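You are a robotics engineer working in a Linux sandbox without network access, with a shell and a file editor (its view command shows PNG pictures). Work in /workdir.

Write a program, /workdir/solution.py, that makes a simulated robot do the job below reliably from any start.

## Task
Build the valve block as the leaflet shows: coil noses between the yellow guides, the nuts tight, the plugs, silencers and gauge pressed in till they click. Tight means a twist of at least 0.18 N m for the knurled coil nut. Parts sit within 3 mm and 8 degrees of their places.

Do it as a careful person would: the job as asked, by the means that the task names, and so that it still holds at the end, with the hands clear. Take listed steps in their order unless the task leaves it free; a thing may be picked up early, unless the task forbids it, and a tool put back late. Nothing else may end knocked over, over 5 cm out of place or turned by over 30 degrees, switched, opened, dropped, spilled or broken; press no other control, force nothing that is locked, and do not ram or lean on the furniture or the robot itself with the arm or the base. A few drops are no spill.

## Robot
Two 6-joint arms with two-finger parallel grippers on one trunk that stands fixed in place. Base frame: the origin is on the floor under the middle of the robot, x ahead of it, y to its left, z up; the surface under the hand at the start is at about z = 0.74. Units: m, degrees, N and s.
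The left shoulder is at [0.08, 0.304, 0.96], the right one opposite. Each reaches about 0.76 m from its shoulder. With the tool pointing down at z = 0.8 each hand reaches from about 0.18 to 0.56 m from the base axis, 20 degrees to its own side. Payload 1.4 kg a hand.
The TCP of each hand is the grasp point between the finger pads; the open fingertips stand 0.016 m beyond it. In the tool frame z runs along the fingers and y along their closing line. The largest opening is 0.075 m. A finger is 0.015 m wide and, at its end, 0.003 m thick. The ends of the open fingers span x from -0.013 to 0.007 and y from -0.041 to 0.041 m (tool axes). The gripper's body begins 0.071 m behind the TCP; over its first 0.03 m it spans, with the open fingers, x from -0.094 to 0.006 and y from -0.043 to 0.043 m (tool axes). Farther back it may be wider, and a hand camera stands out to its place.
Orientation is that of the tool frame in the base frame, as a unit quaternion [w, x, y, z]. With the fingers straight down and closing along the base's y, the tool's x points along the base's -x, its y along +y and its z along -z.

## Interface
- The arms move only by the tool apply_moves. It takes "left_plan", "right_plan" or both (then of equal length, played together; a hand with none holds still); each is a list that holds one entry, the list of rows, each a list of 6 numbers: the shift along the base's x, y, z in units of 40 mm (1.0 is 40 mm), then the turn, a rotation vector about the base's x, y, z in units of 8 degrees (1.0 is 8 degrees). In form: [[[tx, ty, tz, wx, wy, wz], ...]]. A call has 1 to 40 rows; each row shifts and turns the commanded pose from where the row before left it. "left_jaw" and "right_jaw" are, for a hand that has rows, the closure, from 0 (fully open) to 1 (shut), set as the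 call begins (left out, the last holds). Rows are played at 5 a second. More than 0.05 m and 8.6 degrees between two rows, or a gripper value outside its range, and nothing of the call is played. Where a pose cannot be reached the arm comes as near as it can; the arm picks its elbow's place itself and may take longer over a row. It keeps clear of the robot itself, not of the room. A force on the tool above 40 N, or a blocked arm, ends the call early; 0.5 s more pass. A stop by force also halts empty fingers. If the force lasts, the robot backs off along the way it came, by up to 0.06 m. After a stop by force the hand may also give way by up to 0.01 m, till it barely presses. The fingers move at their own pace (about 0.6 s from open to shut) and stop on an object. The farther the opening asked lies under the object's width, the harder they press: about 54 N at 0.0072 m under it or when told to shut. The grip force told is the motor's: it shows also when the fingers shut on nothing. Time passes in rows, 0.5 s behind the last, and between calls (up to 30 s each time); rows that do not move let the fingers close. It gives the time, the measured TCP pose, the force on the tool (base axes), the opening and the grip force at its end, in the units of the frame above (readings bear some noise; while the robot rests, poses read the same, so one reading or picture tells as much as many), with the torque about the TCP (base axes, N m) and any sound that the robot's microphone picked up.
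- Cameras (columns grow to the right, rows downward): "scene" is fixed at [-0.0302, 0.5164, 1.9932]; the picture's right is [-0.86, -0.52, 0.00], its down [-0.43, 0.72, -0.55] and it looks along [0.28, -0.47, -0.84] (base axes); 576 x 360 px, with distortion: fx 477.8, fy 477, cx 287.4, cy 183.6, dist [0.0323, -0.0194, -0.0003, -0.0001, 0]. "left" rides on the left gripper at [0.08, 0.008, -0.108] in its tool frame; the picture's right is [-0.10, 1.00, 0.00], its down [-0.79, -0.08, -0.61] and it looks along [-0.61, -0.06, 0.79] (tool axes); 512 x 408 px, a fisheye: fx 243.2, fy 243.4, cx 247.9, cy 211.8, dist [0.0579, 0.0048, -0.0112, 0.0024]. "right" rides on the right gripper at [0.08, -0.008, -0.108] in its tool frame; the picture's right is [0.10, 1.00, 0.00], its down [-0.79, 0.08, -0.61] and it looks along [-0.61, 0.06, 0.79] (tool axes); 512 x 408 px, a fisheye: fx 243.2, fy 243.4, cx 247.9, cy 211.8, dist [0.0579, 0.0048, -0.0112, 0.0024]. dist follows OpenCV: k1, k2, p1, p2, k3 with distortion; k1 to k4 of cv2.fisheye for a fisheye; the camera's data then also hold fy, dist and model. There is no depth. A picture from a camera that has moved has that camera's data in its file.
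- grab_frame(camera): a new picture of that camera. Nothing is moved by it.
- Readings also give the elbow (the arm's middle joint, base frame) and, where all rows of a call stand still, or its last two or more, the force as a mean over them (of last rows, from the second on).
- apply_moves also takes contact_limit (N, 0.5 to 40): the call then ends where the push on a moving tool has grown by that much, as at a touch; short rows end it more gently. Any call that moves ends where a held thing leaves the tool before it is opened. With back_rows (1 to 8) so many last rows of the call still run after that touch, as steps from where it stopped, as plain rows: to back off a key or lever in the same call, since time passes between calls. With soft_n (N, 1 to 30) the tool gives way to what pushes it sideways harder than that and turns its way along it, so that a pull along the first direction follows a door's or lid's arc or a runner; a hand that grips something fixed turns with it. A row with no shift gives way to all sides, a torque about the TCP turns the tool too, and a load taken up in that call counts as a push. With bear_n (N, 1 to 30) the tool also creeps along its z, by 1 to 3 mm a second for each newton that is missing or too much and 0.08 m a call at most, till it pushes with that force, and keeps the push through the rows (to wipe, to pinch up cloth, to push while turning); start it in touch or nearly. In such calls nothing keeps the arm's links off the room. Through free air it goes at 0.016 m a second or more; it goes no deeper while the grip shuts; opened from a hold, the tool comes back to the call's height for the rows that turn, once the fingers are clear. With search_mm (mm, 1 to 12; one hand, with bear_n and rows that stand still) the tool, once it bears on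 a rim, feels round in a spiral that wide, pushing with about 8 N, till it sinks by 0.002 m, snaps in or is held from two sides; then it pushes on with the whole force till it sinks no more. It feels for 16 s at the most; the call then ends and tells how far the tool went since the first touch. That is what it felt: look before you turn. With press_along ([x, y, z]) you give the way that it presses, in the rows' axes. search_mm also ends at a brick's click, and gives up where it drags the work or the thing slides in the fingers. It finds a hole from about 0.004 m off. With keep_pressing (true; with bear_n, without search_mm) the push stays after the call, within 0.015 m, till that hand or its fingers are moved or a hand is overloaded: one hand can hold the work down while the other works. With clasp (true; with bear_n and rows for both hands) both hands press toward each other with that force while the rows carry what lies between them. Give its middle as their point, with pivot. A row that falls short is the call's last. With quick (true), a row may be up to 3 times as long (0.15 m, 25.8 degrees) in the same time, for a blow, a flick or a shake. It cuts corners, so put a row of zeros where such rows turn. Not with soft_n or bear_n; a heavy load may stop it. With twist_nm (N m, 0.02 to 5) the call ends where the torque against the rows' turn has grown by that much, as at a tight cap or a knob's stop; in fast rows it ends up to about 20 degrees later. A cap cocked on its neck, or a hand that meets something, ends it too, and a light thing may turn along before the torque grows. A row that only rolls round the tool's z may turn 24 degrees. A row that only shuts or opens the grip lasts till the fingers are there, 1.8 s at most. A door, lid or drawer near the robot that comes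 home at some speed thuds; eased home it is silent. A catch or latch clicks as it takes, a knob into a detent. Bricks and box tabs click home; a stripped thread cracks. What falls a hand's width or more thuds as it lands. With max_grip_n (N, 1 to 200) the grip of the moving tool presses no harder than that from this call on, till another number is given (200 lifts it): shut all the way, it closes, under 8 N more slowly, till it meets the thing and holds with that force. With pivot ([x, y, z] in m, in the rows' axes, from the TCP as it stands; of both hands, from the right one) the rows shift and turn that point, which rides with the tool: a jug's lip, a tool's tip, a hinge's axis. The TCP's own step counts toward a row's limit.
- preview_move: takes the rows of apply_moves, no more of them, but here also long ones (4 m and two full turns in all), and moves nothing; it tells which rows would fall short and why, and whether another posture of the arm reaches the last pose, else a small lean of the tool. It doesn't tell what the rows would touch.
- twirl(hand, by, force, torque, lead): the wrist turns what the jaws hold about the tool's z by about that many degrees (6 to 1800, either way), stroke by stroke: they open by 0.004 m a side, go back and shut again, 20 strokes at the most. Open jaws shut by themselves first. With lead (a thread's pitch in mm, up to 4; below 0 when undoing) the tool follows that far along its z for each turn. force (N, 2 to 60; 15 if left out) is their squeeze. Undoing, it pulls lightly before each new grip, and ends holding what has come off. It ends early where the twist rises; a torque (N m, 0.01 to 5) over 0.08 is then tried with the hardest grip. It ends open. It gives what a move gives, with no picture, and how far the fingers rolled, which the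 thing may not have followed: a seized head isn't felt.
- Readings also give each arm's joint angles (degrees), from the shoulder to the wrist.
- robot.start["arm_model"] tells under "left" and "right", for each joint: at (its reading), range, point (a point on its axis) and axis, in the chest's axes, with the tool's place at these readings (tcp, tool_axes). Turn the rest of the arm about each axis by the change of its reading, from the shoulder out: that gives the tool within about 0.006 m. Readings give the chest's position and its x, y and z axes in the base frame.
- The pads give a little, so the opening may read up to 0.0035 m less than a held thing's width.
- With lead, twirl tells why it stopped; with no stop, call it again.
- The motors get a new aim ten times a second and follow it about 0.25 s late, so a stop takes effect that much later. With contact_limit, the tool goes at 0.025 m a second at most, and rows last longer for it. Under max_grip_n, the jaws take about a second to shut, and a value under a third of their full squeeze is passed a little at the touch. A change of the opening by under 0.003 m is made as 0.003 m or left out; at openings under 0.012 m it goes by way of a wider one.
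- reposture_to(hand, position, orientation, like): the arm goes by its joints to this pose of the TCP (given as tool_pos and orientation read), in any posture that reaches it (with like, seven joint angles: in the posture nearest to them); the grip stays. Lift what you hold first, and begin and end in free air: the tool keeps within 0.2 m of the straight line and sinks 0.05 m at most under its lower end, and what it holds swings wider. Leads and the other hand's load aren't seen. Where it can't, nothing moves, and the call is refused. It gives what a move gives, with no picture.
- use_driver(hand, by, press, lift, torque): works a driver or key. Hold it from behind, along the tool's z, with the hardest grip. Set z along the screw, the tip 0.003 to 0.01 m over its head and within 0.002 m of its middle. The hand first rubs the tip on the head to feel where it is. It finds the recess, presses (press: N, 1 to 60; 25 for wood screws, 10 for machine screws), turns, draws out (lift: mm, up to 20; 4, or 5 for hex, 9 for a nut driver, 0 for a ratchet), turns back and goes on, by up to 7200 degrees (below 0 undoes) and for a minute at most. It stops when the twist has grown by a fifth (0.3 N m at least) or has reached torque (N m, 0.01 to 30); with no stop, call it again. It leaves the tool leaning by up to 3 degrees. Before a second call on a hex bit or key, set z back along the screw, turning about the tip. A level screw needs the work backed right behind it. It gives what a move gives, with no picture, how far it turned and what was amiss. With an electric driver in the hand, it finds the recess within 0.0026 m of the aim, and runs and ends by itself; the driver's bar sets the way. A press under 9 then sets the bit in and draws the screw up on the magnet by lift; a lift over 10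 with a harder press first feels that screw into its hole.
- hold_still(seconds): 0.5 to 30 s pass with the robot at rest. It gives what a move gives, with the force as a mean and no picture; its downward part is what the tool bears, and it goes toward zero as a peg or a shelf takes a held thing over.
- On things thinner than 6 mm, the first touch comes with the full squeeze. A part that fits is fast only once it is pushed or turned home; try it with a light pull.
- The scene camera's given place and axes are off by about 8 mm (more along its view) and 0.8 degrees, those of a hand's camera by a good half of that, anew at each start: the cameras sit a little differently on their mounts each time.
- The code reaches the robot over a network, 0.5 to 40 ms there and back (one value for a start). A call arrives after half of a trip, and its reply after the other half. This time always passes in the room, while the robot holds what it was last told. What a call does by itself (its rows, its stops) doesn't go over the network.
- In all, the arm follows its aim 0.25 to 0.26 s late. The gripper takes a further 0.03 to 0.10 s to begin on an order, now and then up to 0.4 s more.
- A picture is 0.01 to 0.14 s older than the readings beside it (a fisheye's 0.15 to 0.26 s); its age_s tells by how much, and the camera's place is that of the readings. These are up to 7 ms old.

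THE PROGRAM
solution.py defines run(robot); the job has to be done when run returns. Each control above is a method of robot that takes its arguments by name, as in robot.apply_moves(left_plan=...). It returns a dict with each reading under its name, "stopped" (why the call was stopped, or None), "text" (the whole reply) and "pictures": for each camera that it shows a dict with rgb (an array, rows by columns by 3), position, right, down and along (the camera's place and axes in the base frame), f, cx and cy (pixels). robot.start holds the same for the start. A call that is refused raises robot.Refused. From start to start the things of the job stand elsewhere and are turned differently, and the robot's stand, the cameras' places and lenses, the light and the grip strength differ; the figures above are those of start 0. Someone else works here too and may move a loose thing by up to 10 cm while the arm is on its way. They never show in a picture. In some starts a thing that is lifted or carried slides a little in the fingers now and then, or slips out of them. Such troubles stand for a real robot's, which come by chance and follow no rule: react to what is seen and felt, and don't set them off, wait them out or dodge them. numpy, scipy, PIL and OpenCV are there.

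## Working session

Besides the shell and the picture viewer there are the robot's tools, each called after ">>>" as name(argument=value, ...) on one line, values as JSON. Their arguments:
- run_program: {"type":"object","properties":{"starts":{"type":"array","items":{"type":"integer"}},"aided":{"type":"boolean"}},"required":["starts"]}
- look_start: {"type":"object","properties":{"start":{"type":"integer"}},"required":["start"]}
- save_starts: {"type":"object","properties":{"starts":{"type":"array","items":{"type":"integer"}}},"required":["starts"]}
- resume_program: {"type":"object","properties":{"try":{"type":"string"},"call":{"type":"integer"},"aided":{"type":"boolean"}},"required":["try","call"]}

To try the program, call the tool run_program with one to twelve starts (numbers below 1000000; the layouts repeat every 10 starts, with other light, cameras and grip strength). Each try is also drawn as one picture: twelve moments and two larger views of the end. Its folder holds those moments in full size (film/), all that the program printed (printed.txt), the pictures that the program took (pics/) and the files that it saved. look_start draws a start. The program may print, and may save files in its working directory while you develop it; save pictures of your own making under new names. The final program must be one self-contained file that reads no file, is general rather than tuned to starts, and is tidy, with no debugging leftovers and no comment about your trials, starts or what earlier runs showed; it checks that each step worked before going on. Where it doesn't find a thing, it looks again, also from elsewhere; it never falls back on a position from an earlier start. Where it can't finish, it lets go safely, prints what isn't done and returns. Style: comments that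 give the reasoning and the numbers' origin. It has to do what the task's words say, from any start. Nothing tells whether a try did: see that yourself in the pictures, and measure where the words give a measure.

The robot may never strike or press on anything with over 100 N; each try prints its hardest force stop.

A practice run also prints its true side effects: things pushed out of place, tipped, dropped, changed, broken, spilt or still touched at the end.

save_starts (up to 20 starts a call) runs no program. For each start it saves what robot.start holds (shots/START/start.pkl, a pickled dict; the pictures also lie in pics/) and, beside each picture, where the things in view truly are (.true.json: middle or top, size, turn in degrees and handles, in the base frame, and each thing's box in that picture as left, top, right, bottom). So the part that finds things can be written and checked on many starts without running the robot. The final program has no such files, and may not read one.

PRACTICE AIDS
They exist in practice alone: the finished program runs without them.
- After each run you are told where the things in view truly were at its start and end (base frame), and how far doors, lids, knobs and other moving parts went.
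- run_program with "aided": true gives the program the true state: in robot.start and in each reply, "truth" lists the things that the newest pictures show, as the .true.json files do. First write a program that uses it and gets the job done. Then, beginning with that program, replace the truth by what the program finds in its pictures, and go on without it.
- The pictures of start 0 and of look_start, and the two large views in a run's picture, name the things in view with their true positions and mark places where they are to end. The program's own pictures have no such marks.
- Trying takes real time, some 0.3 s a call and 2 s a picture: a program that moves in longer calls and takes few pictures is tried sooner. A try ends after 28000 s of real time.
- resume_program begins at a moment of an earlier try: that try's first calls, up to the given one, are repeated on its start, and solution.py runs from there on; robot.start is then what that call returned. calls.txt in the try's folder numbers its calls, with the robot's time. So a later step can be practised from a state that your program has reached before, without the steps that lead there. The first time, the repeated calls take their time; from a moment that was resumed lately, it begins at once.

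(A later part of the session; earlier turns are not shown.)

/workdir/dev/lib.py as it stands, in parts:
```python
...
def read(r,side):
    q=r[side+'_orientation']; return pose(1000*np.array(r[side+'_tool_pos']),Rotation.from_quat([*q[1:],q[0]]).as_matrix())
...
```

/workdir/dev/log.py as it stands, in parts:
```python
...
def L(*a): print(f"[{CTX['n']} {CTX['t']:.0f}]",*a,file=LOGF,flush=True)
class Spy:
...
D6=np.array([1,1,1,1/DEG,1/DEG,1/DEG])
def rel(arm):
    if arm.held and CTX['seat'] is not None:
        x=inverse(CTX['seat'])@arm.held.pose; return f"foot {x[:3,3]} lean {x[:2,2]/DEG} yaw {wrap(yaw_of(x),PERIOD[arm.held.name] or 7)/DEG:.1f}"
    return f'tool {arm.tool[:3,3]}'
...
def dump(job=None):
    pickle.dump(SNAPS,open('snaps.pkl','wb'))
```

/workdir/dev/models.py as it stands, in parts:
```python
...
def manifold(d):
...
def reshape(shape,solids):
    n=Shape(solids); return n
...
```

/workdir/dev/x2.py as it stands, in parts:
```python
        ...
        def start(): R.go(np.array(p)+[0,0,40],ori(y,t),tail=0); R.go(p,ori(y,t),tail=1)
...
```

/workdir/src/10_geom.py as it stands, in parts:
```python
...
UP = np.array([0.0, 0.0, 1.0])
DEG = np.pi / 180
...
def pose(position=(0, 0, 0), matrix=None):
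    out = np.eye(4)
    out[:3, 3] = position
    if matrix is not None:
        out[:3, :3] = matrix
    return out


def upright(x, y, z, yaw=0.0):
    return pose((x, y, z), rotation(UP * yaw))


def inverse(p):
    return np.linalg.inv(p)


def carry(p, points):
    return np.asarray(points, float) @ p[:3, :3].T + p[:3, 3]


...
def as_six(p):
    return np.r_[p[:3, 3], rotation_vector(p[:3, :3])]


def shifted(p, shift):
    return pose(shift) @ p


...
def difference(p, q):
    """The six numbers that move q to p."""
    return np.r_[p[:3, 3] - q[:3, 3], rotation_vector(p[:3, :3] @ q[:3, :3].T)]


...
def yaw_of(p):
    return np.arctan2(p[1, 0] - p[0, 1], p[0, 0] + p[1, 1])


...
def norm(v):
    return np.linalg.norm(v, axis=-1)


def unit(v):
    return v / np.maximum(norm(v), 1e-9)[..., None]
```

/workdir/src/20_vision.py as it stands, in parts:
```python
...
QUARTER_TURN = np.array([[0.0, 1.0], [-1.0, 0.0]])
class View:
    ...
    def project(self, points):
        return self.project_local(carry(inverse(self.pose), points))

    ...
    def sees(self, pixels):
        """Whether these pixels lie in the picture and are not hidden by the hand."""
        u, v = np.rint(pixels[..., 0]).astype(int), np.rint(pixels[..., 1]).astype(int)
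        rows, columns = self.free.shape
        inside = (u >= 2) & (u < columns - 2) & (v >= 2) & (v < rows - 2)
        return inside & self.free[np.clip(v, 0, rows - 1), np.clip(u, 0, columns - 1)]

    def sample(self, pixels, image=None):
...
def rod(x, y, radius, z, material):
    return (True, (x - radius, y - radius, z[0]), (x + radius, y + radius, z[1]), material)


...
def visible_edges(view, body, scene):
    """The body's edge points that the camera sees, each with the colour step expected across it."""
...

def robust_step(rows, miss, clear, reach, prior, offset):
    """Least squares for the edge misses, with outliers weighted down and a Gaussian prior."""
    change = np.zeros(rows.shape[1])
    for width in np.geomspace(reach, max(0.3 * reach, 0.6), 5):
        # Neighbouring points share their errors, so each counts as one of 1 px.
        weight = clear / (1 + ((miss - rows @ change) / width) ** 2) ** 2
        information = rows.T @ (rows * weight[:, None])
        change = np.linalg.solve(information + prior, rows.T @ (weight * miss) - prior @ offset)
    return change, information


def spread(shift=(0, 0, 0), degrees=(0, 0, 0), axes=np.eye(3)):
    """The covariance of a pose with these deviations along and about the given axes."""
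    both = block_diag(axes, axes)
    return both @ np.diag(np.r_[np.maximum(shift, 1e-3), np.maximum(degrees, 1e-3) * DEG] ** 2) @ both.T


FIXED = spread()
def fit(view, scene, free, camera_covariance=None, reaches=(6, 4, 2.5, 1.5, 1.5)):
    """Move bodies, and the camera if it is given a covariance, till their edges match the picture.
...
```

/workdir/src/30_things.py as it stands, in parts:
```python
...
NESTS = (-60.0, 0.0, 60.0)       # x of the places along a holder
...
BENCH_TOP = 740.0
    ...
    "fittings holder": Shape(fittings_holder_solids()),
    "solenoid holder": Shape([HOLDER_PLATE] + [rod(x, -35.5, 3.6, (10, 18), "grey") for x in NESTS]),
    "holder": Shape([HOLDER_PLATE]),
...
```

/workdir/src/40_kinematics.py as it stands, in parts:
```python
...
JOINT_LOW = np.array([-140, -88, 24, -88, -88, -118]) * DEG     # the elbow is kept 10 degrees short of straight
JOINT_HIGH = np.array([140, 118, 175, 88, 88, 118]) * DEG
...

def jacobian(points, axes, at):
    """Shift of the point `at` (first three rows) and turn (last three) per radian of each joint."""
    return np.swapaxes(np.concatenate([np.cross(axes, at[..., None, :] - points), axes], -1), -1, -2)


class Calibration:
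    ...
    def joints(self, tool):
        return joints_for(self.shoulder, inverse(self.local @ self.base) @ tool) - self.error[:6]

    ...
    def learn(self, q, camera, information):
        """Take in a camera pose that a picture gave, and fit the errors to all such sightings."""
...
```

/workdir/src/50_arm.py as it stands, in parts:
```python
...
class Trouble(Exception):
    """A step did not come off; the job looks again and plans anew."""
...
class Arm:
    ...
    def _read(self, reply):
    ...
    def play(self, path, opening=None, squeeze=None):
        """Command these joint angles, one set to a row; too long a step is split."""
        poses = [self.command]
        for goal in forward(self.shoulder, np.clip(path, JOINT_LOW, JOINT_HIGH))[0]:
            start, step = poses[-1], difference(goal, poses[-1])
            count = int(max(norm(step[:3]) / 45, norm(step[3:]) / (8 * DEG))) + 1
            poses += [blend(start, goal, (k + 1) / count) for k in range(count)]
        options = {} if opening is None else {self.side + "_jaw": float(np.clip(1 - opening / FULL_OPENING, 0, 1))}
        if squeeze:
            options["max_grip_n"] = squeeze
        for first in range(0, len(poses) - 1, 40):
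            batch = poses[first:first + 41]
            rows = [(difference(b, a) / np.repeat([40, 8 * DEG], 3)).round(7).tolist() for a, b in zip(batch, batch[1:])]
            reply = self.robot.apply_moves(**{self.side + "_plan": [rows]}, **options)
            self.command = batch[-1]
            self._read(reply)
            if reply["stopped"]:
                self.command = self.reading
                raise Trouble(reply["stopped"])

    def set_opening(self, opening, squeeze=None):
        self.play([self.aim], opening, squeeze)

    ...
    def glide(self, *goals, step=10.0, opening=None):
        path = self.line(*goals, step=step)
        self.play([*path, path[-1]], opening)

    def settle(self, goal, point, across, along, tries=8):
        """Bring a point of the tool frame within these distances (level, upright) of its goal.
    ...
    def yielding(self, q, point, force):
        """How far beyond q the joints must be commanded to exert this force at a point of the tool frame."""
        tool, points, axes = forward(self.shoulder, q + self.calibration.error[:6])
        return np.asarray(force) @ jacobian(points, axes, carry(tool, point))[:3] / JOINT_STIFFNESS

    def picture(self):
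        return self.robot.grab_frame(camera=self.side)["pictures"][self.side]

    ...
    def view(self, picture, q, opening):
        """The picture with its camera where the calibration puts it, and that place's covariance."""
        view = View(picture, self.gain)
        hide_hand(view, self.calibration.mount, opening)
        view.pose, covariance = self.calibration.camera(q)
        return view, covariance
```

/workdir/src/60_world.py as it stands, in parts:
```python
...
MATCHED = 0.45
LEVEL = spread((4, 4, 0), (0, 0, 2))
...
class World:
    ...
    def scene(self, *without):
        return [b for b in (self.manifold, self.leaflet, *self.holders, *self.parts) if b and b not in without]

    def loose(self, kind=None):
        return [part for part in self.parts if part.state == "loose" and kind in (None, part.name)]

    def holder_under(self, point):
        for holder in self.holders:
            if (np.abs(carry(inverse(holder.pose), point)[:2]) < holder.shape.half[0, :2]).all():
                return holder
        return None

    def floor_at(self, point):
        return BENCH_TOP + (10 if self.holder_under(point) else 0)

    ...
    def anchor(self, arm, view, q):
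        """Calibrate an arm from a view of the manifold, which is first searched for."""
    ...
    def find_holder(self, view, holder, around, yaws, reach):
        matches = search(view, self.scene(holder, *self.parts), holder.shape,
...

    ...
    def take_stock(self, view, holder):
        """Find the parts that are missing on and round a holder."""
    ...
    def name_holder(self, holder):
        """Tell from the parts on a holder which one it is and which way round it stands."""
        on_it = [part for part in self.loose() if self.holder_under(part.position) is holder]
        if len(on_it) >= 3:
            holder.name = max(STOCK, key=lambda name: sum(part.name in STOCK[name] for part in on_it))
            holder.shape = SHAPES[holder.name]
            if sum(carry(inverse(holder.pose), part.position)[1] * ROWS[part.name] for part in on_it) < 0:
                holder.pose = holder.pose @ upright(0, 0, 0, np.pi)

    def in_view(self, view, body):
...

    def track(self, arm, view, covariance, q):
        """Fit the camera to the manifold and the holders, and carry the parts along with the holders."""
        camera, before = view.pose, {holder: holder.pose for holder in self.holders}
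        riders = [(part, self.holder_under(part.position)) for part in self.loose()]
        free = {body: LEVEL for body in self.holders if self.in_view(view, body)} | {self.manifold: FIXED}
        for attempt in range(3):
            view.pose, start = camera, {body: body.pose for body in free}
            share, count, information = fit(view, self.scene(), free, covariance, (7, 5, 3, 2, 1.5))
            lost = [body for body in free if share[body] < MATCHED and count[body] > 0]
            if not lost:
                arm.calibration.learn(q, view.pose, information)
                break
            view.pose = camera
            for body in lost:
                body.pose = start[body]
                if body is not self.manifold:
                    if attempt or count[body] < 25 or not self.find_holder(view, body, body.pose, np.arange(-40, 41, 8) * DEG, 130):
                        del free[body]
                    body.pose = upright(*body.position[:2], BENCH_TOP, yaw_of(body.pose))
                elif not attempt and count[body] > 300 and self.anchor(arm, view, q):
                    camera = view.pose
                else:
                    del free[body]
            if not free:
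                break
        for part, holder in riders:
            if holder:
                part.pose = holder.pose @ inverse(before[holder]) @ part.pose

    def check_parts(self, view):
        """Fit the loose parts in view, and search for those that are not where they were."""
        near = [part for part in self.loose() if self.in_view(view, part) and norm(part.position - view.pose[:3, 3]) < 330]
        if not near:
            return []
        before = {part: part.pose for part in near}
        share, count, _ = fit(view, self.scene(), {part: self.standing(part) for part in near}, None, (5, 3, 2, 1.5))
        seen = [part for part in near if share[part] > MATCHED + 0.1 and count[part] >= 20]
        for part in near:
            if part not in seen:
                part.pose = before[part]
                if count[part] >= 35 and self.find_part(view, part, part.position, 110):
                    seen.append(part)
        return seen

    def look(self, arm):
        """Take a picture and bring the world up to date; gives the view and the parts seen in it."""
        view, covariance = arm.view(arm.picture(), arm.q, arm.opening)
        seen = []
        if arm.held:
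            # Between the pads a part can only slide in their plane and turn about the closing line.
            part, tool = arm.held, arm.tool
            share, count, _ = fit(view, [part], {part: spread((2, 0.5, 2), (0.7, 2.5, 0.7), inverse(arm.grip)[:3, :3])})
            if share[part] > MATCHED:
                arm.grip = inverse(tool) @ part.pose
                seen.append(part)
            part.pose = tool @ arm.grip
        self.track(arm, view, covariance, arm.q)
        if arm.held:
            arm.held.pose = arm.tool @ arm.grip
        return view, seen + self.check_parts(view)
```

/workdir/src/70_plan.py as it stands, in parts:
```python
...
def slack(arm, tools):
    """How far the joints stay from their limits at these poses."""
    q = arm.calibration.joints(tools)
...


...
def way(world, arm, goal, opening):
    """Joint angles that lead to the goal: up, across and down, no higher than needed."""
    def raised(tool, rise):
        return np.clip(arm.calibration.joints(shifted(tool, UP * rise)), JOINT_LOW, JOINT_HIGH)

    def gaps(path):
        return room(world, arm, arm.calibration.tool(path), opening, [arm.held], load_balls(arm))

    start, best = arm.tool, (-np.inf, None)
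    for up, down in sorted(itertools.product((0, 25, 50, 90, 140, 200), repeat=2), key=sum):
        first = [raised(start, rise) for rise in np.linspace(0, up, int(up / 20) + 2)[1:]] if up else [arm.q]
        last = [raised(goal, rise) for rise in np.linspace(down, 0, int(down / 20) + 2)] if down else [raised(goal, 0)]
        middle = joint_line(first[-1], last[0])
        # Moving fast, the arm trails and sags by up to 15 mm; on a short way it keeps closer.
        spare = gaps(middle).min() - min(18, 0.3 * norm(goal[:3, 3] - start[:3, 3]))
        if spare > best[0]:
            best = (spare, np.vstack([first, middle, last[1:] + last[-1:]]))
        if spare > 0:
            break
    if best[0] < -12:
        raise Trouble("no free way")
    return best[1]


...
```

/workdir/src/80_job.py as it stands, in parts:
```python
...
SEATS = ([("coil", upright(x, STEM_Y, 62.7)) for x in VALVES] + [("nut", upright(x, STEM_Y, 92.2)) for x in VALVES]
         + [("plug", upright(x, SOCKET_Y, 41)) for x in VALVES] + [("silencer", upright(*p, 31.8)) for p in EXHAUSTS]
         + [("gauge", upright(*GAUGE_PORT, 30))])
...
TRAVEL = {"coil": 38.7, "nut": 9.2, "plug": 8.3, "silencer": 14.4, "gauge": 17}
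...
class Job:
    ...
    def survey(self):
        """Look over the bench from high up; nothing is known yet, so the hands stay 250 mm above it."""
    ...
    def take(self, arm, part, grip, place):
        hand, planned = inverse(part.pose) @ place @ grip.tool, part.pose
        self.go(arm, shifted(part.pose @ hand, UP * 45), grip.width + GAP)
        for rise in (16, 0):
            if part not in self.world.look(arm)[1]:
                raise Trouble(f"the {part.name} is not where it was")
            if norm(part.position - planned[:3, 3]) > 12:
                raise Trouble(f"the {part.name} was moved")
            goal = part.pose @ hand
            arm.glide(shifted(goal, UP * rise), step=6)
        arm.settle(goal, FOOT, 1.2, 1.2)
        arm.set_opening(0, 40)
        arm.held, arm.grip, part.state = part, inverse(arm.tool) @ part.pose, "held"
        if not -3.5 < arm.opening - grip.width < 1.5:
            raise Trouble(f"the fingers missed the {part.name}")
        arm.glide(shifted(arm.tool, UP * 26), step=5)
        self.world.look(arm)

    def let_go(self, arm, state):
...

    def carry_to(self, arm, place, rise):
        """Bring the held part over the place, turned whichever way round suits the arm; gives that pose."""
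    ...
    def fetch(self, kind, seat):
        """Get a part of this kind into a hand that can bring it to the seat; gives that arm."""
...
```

View /workdir/dev/m.png

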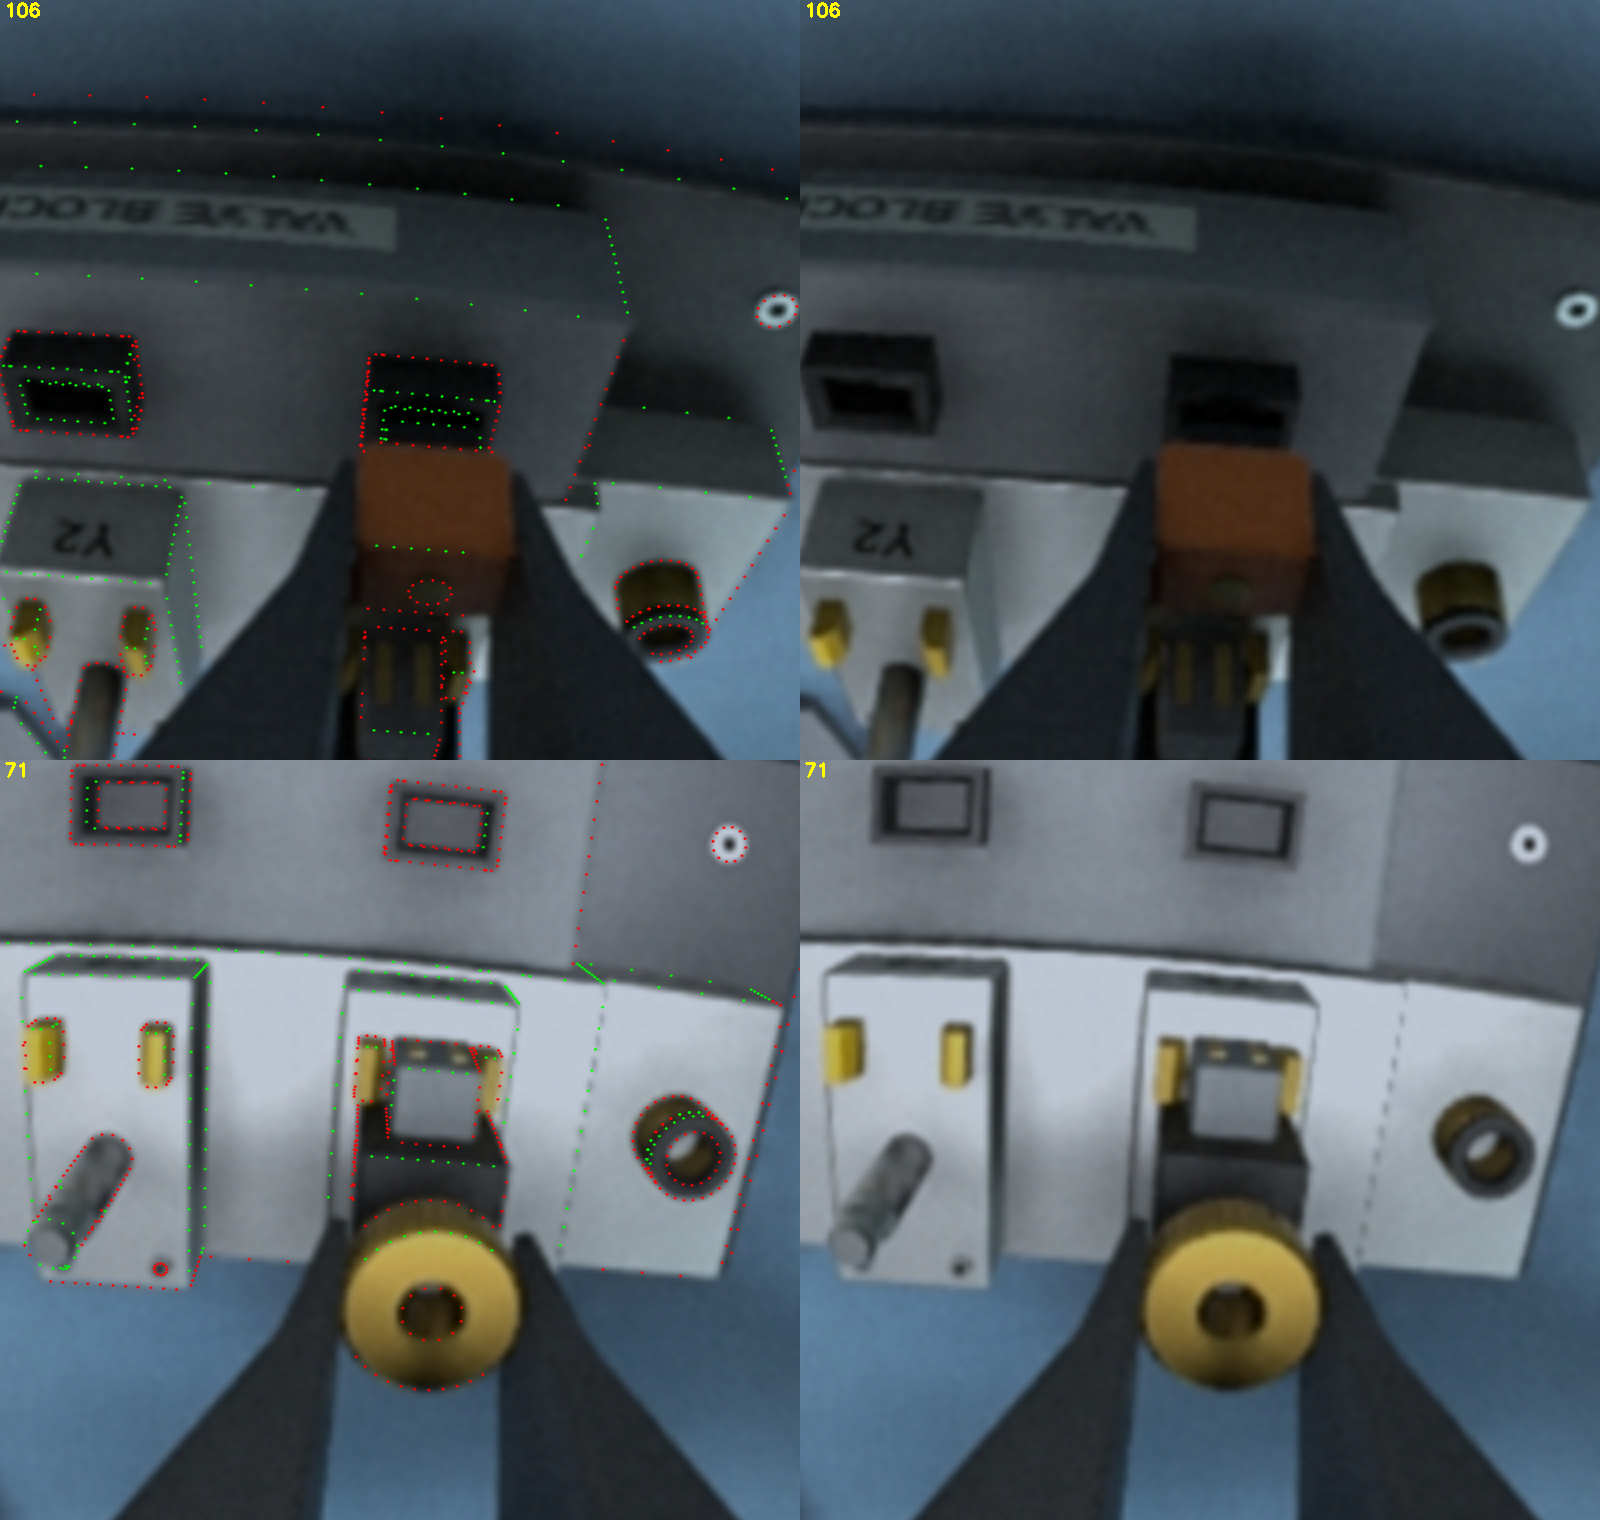

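```bash
cd /workdir && python3 - <<'E'
def sub(p,*pairs):
    s=open(p).read()
    for a,b in pairs:
        assert s.count(a)==1,(p,a,s.count(a)); s=s.replace(a,b)
    open(p,'w').write(s)
open('dev/ed.py','w').write('''def sub(p,*pairs):
    p='/workdir/'+p; s=open(p).read()
    for a,b in pairs:
        assert s.count(a)==1,(p,a,s.count(a)); s=s.replace(a,b)
    open(p,'w').write(s)
''')
sub('src/40_kinematics.py',('''def jacobian(''','''def within_limits(q):
    """The nearest allowed angles; an elbow that is bent more keeps the wrist's direction and the hand's pitch."""
    short = np.maximum(JOINT_LOW[2] - q[..., 2:3], 0)
    return np.clip(q + short * (0, -0.49, 1, -0.51, 0, 0), JOINT_LOW, JOINT_HIGH)


def jacobian('''))
sub('src/50_arm.py',("np.clip(path, JOINT_LOW, JOINT_HIGH)","within_limits(np.array(path))"),
("self.play([self.aim], opening, squeeze)","self.play([self.q], opening, squeeze)"),
("self.play([*path, path[-1]], opening)","self.play([*path, path[-1], path[-1]], opening)"))
sub('src/70_plan.py',("np.clip(arm.calibration.joints(shifted(tool, UP * rise)), JOINT_LOW, JOINT_HIGH)","within_limits(arm.calibration.joints(shifted(tool, UP * rise)))"),
("last[1:] + last[-1:]","last[1:] + last[-1:] * 2"))
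sub('src/30_things.py',("[rod(x, -35.5, 3.6, (10, 18), \"grey\") for x in NESTS]","[rod(x, y, 3.6, (10, 18), \"grey\") for x in NESTS for y in (-35.5, 36)]"))
sub('src/20_vision.py',('''def robust_step(''','''def best_shift(view, scene, bodies, reach):
    """The level shift of these bodies, within `reach`, at which their edges agree best with the picture."""
    edges = [visible_edges(view, body, scene) for body in bodies]
    points = np.vstack([carry(body.pose, edge[0]) for body, edge in zip(bodies, edges)])
    along = np.vstack([edge[1] @ body.pose[:3, :3].T for body, edge in zip(bodies, edges)])
    step = np.vstack([edge[2] for edge in edges])
    keep = np.flatnonzero(norm(step) > 0)
    keep = keep[::len(keep) // 400 + 1]
    points, along, step = points[keep], along[keep], unit(step[keep])
    across = 2.5 * unit(view.project(points + 0.5 * along) - view.project(points)) @ QUARTER_TURN
    grid = np.arange(-reach, reach + 1, 2.0)
    shifts = np.stack(np.meshgrid(grid, grid, [0]), -1).reshape(-1, 3)
    pixels = view.project(points + shifts[:, None])
    a, b = view.sample(pixels - across), view.sample(pixels + across)
    agree = ((b - a) * step).sum(2) / ((a[..., 0] + b[..., 0]) / 2 + 40)
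    score = (np.clip(agree, -0.1, 0.25) * view.sees(pixels)).sum(1)
    # Along a lone straight edge all shifts are equally good; the least is taken.
    return shifts[((score + 1) * (1 - 0.15 * norm(shifts) / reach)).argmax()]


def robust_step('''))
s=open('src/60_world.py').read()
a=s.index('    def track('); b=s.index('    def check_parts(')
s=s[:a]+'''    def move_holder(self, holder, place):
        """Move a holder, and with it the parts on it."""
        for part in self.riders(holder):
            part.pose = place @ inverse(holder.pose) @ part.pose
        holder.pose = place

    def track(self, arm, view, covariance):
        """Fit the camera to the manifold and the holders; False if it shows none of them."""
        camera = view.pose
        for holder in self.holders:
            if self.in_view(view, holder):
                shift = best_shift(view, self.scene(), [holder, *self.riders(holder)], 16)
                self.move_holder(holder, shifted(holder.pose, shift))
        free = {holder: LEVEL for holder in self.holders if self.in_view(view, holder)} | {self.manifold: FIXED}
        for attempt in range(3):
            view.pose, start = camera, {body: body.pose for body in free}
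            share, count, information = fit(view, self.scene(), free, covariance, (7, 5, 3, 2, 1.5))
            lost = [body for body in free if share[body] < MATCHED and count[body] > 0]
            fitted = {body: body.pose for body in free}
            for body in free:
                body.pose = start[body]
            if not lost:
                for holder in set(free) - {self.manifold}:
                    self.move_holder(holder, fitted[holder])
                arm.calibration.learn(arm.q, view.pose, information)
                return sum(count.values()) > 25
            view.pose = camera
            for body in lost:
                if body is self.manifold:
                    if not attempt and count[body] > 300 and self.anchor(arm, view, arm.q):
                        camera = view.pose
                    else:
                        del free[body]
                elif not attempt and count[body] > 25 and self.find_holder(view, body, body.pose, np.arange(-40, 41, 8) * DEG, 130):
                    found, body.pose = body.pose, start[body]
                    self.move_holder(body, upright(*found[:2, 3], BENCH_TOP, yaw_of(found)))
                else:
                    del free[body]
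            if not free:
                break
        return False

'''+s[b:]
s=s.replace("self.track(arm, view, covariance, arm.q)","self.track(arm, view, covariance)")
s=s.replace('''    def floor_at(''','''    def riders(self, holder):
        return [part for part in self.loose() if self.holder_under(part.position) is holder]

    def floor_at(''').replace("on_it = [part for part in self.loose() if self.holder_under(part.position) is holder]","on_it = self.riders(holder)")
open('src/60_world.py','w').write(s)
sub('src/80_job.py',('''            if norm(part.position - planned[:3, 3]) > 12:
                raise Trouble(f"the {part.name} was moved")
            goal = part.pose @ hand
''','''            goal = part.pose @ hand
            if norm(difference(goal, planned)[:3]) > 12 or norm(difference(goal, planned)[3:]) > 12 * DEG or slack(arm, goal) < 0:
                raise Trouble(f"the {part.name} was moved")
'''),("hand, planned = inverse(part.pose) @ place @ grip.tool, part.pose","hand, planned = inverse(part.pose) @ place @ grip.tool, place @ grip.tool"))
E
cat > dev/x4.py <<'E'
def insert(job,arm,seat,mode):
    part=arm.held; D=TRAVEL[part.name]; W=job.world
    seat=job.carry_to(arm,seat,D+12); CTX['seat']=seat
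    def above(rise,off=(0,0)): return shifted(seat,np.r_[off,rise])@inverse(arm.grip)
    foot=lambda: arm.grip[:3,3]
    arm.glide(above(D+3),step=3); W.look(arm); arm.settle(above(D+3),foot(),0.4,1.5); arm.play([arm.q]); W.look(arm)
    arm.settle(above(D+2.5),foot(),0.4,1.5)
    lag=arm.aim-arm.q; lag[1:4]=0
    arm.play([arm.calibration.joints(above(D-z))+lag for z in((-1,1,3,5,7,8,8) if mode==0 else (-1,0,1,2,2))]); W.look(arm)
    if mode==0:
        for F in (6,9,12,15,18,21,24,27):
            q=arm.calibration.joints(shifted(arm.tool,-UP*1.5)); arm.play([q+arm.yielding(q,foot(),-UP*F)]*3)
            if F%2==0: W.look(arm)
    else:
        arm._read(arm.robot.apply_moves(**{arm.side+'_plan':[[[0]*6]*3]},bear_n=25,search_mm=3,press_along=[0,0,-1])); L('searched',rel(arm),arm.force)
        W.look(arm); arm._read(arm.robot.hold_still(seconds=0.5)); L('held',rel(arm),arm.force); arm.command=arm.reading
    job.let_go(arm,'home'); CTX['seat']=None
    if mode:
        x,y,z,w=Rotation.from_matrix(arm.reading[:3,:3]).as_quat(); arm.command=arm.reading
        arm._read(arm.robot.reposture_to(hand=arm.side,position=list(arm.command[:3,3]/1000),orientation=[w,x,y,z]))
    share,count,_=fit(W.look(arm)[0],W.scene(),{part:spread((1,1,3),(1,1,3))}); L('FINAL',part.name,as_six(inverse(seat)@part.pose)*D6,share[part])
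def run(robot):
    job=Job(Spy(robot))
    try:
        job.survey(); job.take_stock(); L('stock',[p.name[:2] for p in job.world.scene()])
        for i,mode in((6,0),(7,1),(9,0),(10,1),(11,0)):
            kind,seat=SEATS[i]; seat=job.world.manifold.pose@seat
            insert(job,job.fetch(kind,seat),seat,mode)
    except Exception: L(traceback.format_exc()); print(traceback.format_exc()[-300:])
    dump()
E
python3 dev/build.py log.py x4.py
```

```text
1596 lines
```

>>> run_program(starts=[12,16], aided=true)

```text
start 12: the program ran to its end; ended at 282 s after 152 calls; force stops 0; side effects: none; picture: runs/009_start12/film.png
truly, at the start (base frame, m): valve manifold middle [0.439, -0.182, 0.791], turned -2.0 degrees; solenoid coil middle [0.453, 0.282, 0.765], turned -66.0 degrees; solenoid coil middle [0.477, 0.227, 0.765], turned -66.0 degrees; solenoid coil middle [0.502, 0.172, 0.765], turned -66.0 degrees; knurled coil nut middle [0.393, 0.255, 0.758], turned -66.0 degrees; knurled coil nut middle [0.403, 0.189, 0.758], turned 56.0 degrees; knurled coil nut middle [0.425, 0.133, 0.758], turned 112.0 degrees; indicator plug middle [0.432, -0.316, 0.764], turned -80.0 degrees; indicator plug middle [0.442, -0.375, 0.764], turned -80.0 degrees; indicator plug middle [0.452, -0.434, 0.764], turned -80.0 degrees; silencer middle [0.497, -0.305, 0.773], turned -80.0 degrees; silencer middle [0.507, -0.364, 0.773], turned -80.0 degrees; pressure gauge middle [0.517, -0.423, 0.771], turned -80.0 degrees; solenoid holder middle [0.45, 0.215, 0.749], turned -66.0 degrees; fittings holder middle [0.477, -0.369, 0.752], turned -80.0 degrees
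truly, at the end (base frame, m): valve manifold middle [0.439, -0.182, 0.791], turned -2.0 degrees; solenoid coil middle [0.453, 0.282, 0.765], turned -66.0 degrees; solenoid coil middle [0.477, 0.227, 0.765], turned -66.0 degrees; solenoid coil middle [0.502, 0.172, 0.765], turned -66.0 degrees; knurled coil nut middle [0.393, 0.255, 0.758], turned -66.0 degrees; knurled coil nut middle [0.403, 0.189, 0.758], turned 56.0 degrees; knurled coil nut middle [0.425, 0.133, 0.758], turned 112.0 degrees; indicator plug middle [0.428, -0.338, 0.768], turned -54.0 degrees; indicator plug middle [0.438, -0.22, 0.795], turned -2.0 degrees; indicator plug middle [0.379, -0.217, 0.794], turned -2.0 degrees; silencer middle [0.442, -0.284, 0.78], turned -53.0 degrees; silencer middle [0.628, -0.231, 0.748], turned 38.0 degrees; pressure gauge middle [0.446, -0.393, 0.777], turned -84.0 degrees; fittings holder middle [0.442, -0.35, 0.756], turned -64.0 degrees; solenoid holder middle [0.45, 0.215, 0.749], turned -66.0 degrees; leaflet middle [0.733, -0.154, 0.873], turned -84.0 degrees
 1519, in fetch
    self.take(arm, part, grip, place)
    ~~~~~~~~~^^^^^^^^^^^^^^^^^^^^^^^^
  File "solution.py", line 1545, in g
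    r=f(s,*a,**k)
  File "solution.py", line 1474, in take
    raise Trouble(f"the {part.name} is not where it was")
<run_path>.Trouble: the silencer is not where it was

start 16: the program ran to its end; ended at 123 s after 67 calls; force stops 0; side effects: vb silencer2 on the floor; picture: runs/009_start16/film.png
truly, at the start (base frame, m): valve manifold middle [0.454, -0.18, 0.791], turned 157.0 degrees; solenoid coil middle [0.565, 0.172, 0.765], turned -59.0 degrees; solenoid coil middle [0.586, 0.11, 0.765], turned -116.0 degrees; solenoid coil middle [0.627, 0.069, 0.765], turned -59.0 degrees; knurled coil nut middle [0.514, 0.153, 0.759], turned -87.0 degrees; knurled coil nut middle [0.539, 0.087, 0.758], turned -59.0 degrees; knurled coil nut middle [0.57, 0.035, 0.758], turned -59.0 degrees; indicator plug middle [0.442, -0.346, 0.764], turned 161.0 degrees; indicator plug middle [0.425, -0.403, 0.764], turned -89.0 degrees; indicator plug middle [0.426, -0.463, 0.764], turned -89.0 degrees; silencer middle [0.489, -0.342, 0.773], turned -89.0 degrees; silencer middle [0.489, -0.386, 0.773], turned -47.0 degrees; pressure gauge middle [0.492, -0.462, 0.771], turned -89.0 degrees; fittings holder middle [0.461, -0.403, 0.752], turned -89.0 degrees; solenoid holder middle [0.57, 0.105, 0.749], turned -59.0 degrees
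truly, at the end (base frame, m): valve manifold middle [0.454, -0.18, 0.791], turned 157.0 degrees; solenoid coil middle [0.565, 0.172, 0.765], turned -59.0 degrees; solenoid coil middle [0.586, 0.11, 0.765], turned -116.0 degrees; solenoid coil middle [0.627, 0.069, 0.765], turned -59.0 degrees; knurled coil nut middle [0.514, 0.153, 0.759], turned -87.0 degrees; knurled coil nut middle [0.539, 0.087, 0.758], turned -59.0 degrees; knurled coil nut middle [0.57, 0.035, 0.758], turned -59.0 degrees; indicator plug middle [0.582, -0.302, 0.754], turned -115.0 degrees; indicator plug middle [0.582, -0.052, 0.748], turned -45.0 degrees; indicator plug middle [0.567, -0.338, 0.751], turned 120.0 degrees; silencer middle [0.51, -0.263, 0.788], turned -54.0 degrees; silencer middle [0.0, -0.7, 0.008], turned 59.0 degrees; pressure gauge middle [0.614, -0.326, 0.761], turned -70.0 degrees; fittings holder middle [0.471, -0.368, 0.752], turned -49.0 degrees; solenoid holder middle [0.57, 0.105, 0.749], turned -59.0 degrees; insulating tape middle [0.83, -0.66, 0.749], turned -90.0 degrees
line 1519, in fetch
    self.take(arm, part, grip, place)
    ~~~~~~~~~^^^^^^^^^^^^^^^^^^^^^^^^
  File "solution.py", line 1545, in g
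    r=f(s,*a,**k)
  File "solution.py", line 1474, in take
    raise Trouble(f"the {part.name} is not where it was")
<run_path>.Trouble: the plug is not where it was
```

```bash
cd /workdir; cat > dev/lg.sh <<'E'
#!/bin/bash
# lg.sh run from to [width]
awk -v a=$2 -v b=$3 '{n=substr($1,2)+0; if ($1 ~ /^\[/ && n>=a && n<=b) print}' /workdir/runs/$1/log.txt | sed -E 's/ +/ /g; s/\[ /[/g; s/ \]/]/g' | cut -c1-${4:-170}
E
chmod +x dev/lg.sh; dev/lg.sh 009_start16 17 70
```

```text
[17 59] play r 19 tool [462.63 -414.36 869.85] F [-2.9 0. 0.4] lag [-0.06 0.35 -0.16 -0.57 -0.02 -0.01] w 75.1
[18 59] look [] tool [462.62 -413.98 868.17] local [-0.13 0.01 -0.49 0.14 -0.09 -0.11] 
[18 59] stock ['ma', 'le', 'so', 'fi', 'co', 'co', 'co', 'nu', 'nu', 'nu', 'pl', 'pl', 'pl', 'si', 'si', 'ga']
[18 59] fetch plug [529.44 -186.88 781.]
[18 59] take right plug w21 tilt10 [426.2 -421.33 750.]
[19 66] play r 10 tool [424.07 -420.59 818.65] F [3. -0.8 0.] lag [-0.14 -0.65 0.45 -0.57 0.22 -0.22] w 31.9
[20 66] look ['pl', 'pl', 'pl', 'si', 'si', 'ga'] tool [423.72 -418.76 818.46] local [-0.2 -1. -0.31 0.11 -0.08 0.06] 
[21 68] play r 7 tool [426.8 -421.08 794.83] F [-0.2 0.7 1.4] lag [-0.19 0.27 0.31 -0.37 0.31 -0.61] w 31.9
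[22 68] look ['pl', 'pl', 'pl', 'si', 'ga'] tool [426.99 -422.02 794.94] local [0.05 -0.07 -0.14 0.09 0.02 0.05] 
[23 70] play r 6 tool [428.03 -421.65 779.21] F [-0.2 -0.4 0.4] lag [-0.12 0.08 0.79 -0.9 0.26 -0.19] w 31.9
[24 71] play r 2 tool [424.97 -420.97 775.19] F [1.2 0. -0.2] lag [-0.12 0.04 0.65 -0.84 0.31 -0.27] w 31.9
[25 72] play r 2 tool [425.27 -421.16 773.97] F [-0.2 -1.1 0.6] lag [-0.08 -0.06 0.26 -0.31 0.28 -0.32] w 31.9
[26 73] play r 2 tool [425.97 -421.09 774.87] F [-1. 0.5 0.] lag [-0.12 -0.04 -0.08 0.16 0.32 -0.23] w 31.9
[27 74] play r 1 tool [426.07 -420.99 774.89] F [-0.1 0.2 -0.9] lag [-0.08 -0.06 0.12 -0.12 0.16 -0.06] w 21.6
[28 76] play r 8 tool [418.6 -418.38 789.57] F [-0.3 0.1 -4.3] lag [-0.01 -1.27 -0.97 0.52 -0.07 0.04] w 21.6
[29 76] look ['pl', 'pl', 'ga'] tool [418.34 -419.11 789.] local [-0.24 0.42 -0.55 0.02 -0.05 0.02] grip [1.99 0.02 24.84 -122.3 -122.59 9.97]
[29 76] carry_to right [529.44 -186.88 781.] 20.3
[30 87] TEXT apply_moves heard: thud
[30 87] play r 25 tool [528.61 -189.26 830.2] F [-1.6 -0.1 0.1] lag [-0.01 0.6 -0.18 -0.12 0.22 -0.18] w 21.2
[31 87] look ['pl'] tool [527.81 -188.61 829.58] local [-0.2 -0.28 -0.6 -0.02 0.21 -0.08] grip [1.82 0.07 24.3 -121.63 -121.91 11.18]
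[32 89] play r 7 foot [0.39 -0.66 14.67] lean [0.32 -0.31] yaw -0.3 F [0.2 0. -0.2] lag [-0.26 0.25 0.3 -0.43 0.5 -0.49] w 21.2
[33 89] look [] foot [1.22 -1.46 14.4] lean [0.33 -0.2] yaw -0.0 local [0.17 -0.8 -0.79 -0.01 0.28 0.12] grip [1.82 0.07 24.3 -121.63 -121.91 11.18]
[34 90] play r 2 foot [0.77 -1.15 10.48] lean [0.19 0.02] yaw -0.1 F [0.1 0.5 1.4] lag [-0.46 0.38 -0.13 0.08 0.63 -0.77] w 21.2
[35 91] play r 2 foot [-0.02 0.4 9.27] lean [-0.35 -0.04] yaw 0.5 F [-0.1 0.1 -0.3] lag [-0.36 -0.08 0.26 -0.24 0.37 -0.2] w 21.2
[36 92] play r 2 foot [0.8 0.74 7.56] lean [-0.23 0.] yaw 0.0 F [2.4 1.1 -0.4] lag [-0.29 -0.25 -0.3 0.3 0.22 -0.1] w 21.2
[37 93] play r 2 foot [-1.32 -0.41 11.56] lean [0.05 0.23] yaw 0.0 F [-1.2 0.2 -0.4] lag [-0.17 -0.35 -0.05 0.32 0.06 0.02] w 21.2
[38 94] play r 2 foot [-0.07 0.4 10.97] lean [-0.07 0.04] yaw 0.0 F [3.1 0.3 0.2] lag [-0.1 -0.35 -0.11 0.35 -0.03 0.11] w 21.2
[39 95] play r 2 foot [-0.07 0.4 10.97] lean [-0.07 0.04] yaw 0.0 F [2.2 1.1 0.1] lag [-0.03 -0.36 -0.17 0.37 -0.11 0.2] w 21.2
[40 96] play r 2 foot [0. 0.21 10.87] lean [-0.07 0.04] yaw 0.0 F [-0.1 -0.6 -1.1] lag [0.02 -0.39 -0.22 0.41 -0.19 0.28] w 21.2
[41 97] play r 1 foot [0.42 0.16 10.27] lean [-0.21 0.] yaw 0.2 F [-0.2 -0.2 -1.1] lag [-0.01 -0.13 0.11 -0.13 -0.08 0.16] w 21.2
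[42 97] look ['pl'] foot [-0.09 0.81 10.11] lean [-0.16 -0.41] yaw -0.0 local [-0.04 -0.4 -0.98 -0.08 0.28 -0.05] grip [2.02 0.02 24.08 -121.43 -121.67 11.59]
[43 98] play r 2 foot [0.38 0.11 8.8] lean [0.05 -0.28] yaw -0.2 F [1.3 0.6 -0.7] lag [-0.13 -0.34 0.01 0.07 0.2 -0.13] w 21.2
[44 99] play r 2 foot [0.17 0.16 9.07] lean [-0.13 0.09] yaw -0.2 F [2.5 0.3 -1.] lag [-0.06 -0.43 -0.21 0.37 0.06 -0.26] w 21.2
[45 100] play r 2 foot [0.53 -0.08 9.48] lean [-0.15 -0.01] yaw 0.2 F [1.5 0.8 -0.5] lag [-0.07 -0.57 -0.25 0.4 -0.05 -0.05] w 21.2
[46 101] play r 2 foot [0.38 0.43 10.68] lean [-0.22 -0.1] yaw 0.2 F [0.6 0.2 -0.8] lag [-0.04 -0.73 0.02 0.03 -0.14 0.13] w 21.2
[47 102] play r 2 foot [0.25 -0.29 11.38] lean [0.12 0.08] yaw -0.3 F [-8.5 -2.8 -0.3] lag [-0.09 -0.49 -0.29 0.29 -0.08 -0.23] w 21.2
[48 103] play r 7 foot [-0.5 0. 6.69] lean [0.34 -0.04] yaw -0.0 F [1.9 0.1 2.3] lag [-0.15 0.63 0.3 -0.69 0.18 -0.27] w 21.2
[49 103] look [] foot [-0.53 0.51 6.99] lean [0.23 -0.01] yaw 0.1 local [-0.33 -0.48 -0.73 0.01 0.3 0.] grip [2.02 0.02 24.08 -121.43 -121.67 11.59]
[50 105] play r 3 foot [0.24 0.45 5.98] lean [-0.03 0.02] yaw 0.1 F [-1.7 -0.4 6.] lag [0.01 1.92 1.25 -0.33 0.1 0.01] w 21.2
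[51 105] look [] foot [-0.53 0.47 6.94] lean [0.17 0.01] yaw 0.1 local [-0.27 -0.16 -0.25 -0.11 0.3 -0.] grip [2.02 0.02 24.08 -121.43 -121.67 11.59]
[52 106] play r 3 foot [-1.26 1.81 6.14] lean [0.09 -0.09] yaw -0.1 F [-0.4 0.4 11.2] lag [0.17 2.9 1.81 -0.36 0.43 0.] w 21.2
[53 107] play r 3 foot [-0.7 1.52 5.75] lean [-0.12 -0.23] yaw 0.0 F [-0.9 -0.6 11.7] lag [-0.06 3.75 2.67 -0.75 0.52 0.03] w 21.2
[54 107] look [] foot [-0.53 0.43 6.89] lean [0.03 -0.1] yaw 0.0 local [0.45 -0.31 0.28 -0.2 0.38 0.] grip [2.02 0.02 24.08 -121.43 -121.67 11.59]
[55 108] play r 3 foot [-0.34 0.39 6.29] lean [-0.12 -0.14] yaw 0.0 F [-1.4 0.5 14.2] lag [0.01 4.81 2.98 -0.62 0.64 -0.02] w 21.2
[56 110] play r 3 foot [0.2 -0.15 5.79] lean [-0.12 -0.14] yaw 0.0 F [1.8 0.8 19.2] lag [-0.09 5.98 3.17 -0.42 0.84 -0.16] w 21.2
[57 110] look [] foot [-0.54 0.36 6.81] lean [-0.03 -0.17] yaw 0.1 local [0.24 -0.07 0.86 -0.24 0.35 0.03] grip [2.02 0.02 24.08 -121.43 -121.67 11.59]
[58 111] play r 3 foot [-0.45 0.75 6.22] lean [-0.09 -0.27] yaw 0.1 F [0.2 0. 21.4] lag [0.01 6.86 3.82 -0.67 1.01 -0.05] w 21.2
[59 112] play r 3 foot [-0.04 0.7 5.52] lean [-0.24 -0.32] yaw 0.2 F [-2.3 -1.1 24.] lag [-0.01 7.77 4.42 -0.86 1.07 -0.] w 21.2
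[60 112] look [] foot [-0.59 0.29 6.73] lean [-0.06 -0.22] yaw 0.1 local [0.59 0.19 1.46 -0.37 0.42 -0.05] grip [2.02 0.02 24.08 -121.43 -121.67 11.59]
[61 114] play r 3 foot [0.98 1.13 4.72] lean [-0.25 -0.5] yaw -0.0 F [-2.1 -0.7 26.4] lag [-0.08 8.82 4.46 -0.78 1.41 -0.26] w 21.2
[61 114] let_go right home
[62 115] play r 2 foot [-1.33 -1.13 11.55] lean [0.41 -0.11] yaw -0.1 F [0.9 -0.3 -0.3] lag [-0.08 0.54 0.58 -0.34 0.13 -0.14] w 21.2
[63 116] play r 1 foot [-0.47 -0.33 9.33] lean [0.35 -0.2] yaw -0.1 F [-1.5 0.6 -1.] lag [-0. 0.04 -0.59 0.44 0.03 0.01] w 33.1
[64 118] play r 7 tool [528.17 -189.34 842.7] F [-0.6 -0.7 0.2] lag [0.01 -0.63 -0.38 0.54 0.04 -0.1] w 33.1
[65 118] look [] tool [527.04 -189.99 838.01] local [-1.15 -0.4 -2.04 0.08 0.13 -0.03] 
[65 118] FINAL plug [-1.45 0.05 5.5 -0.06 0.12 0.63] 0.1774193548387097
[65 118] fetch plug [476.46 -163.29 781.]
[65 118] take right plug w21 tilt10 [437.39 -486.3 749.98]
[66 123] play r 19 tool [434.9 -483.8 817.42] F [-5.6 2.7 -0.7] lag [-0.19 -0.5 -0.01 -0.13 -0.06 0.12] w 33.1
[67 123] look [] tool [435.85 -482.03 819.72] local [-0.07 -0.9 -0.37 0.3 0.22 0.03] 
[67 123] Traceback (most recent call last):
```

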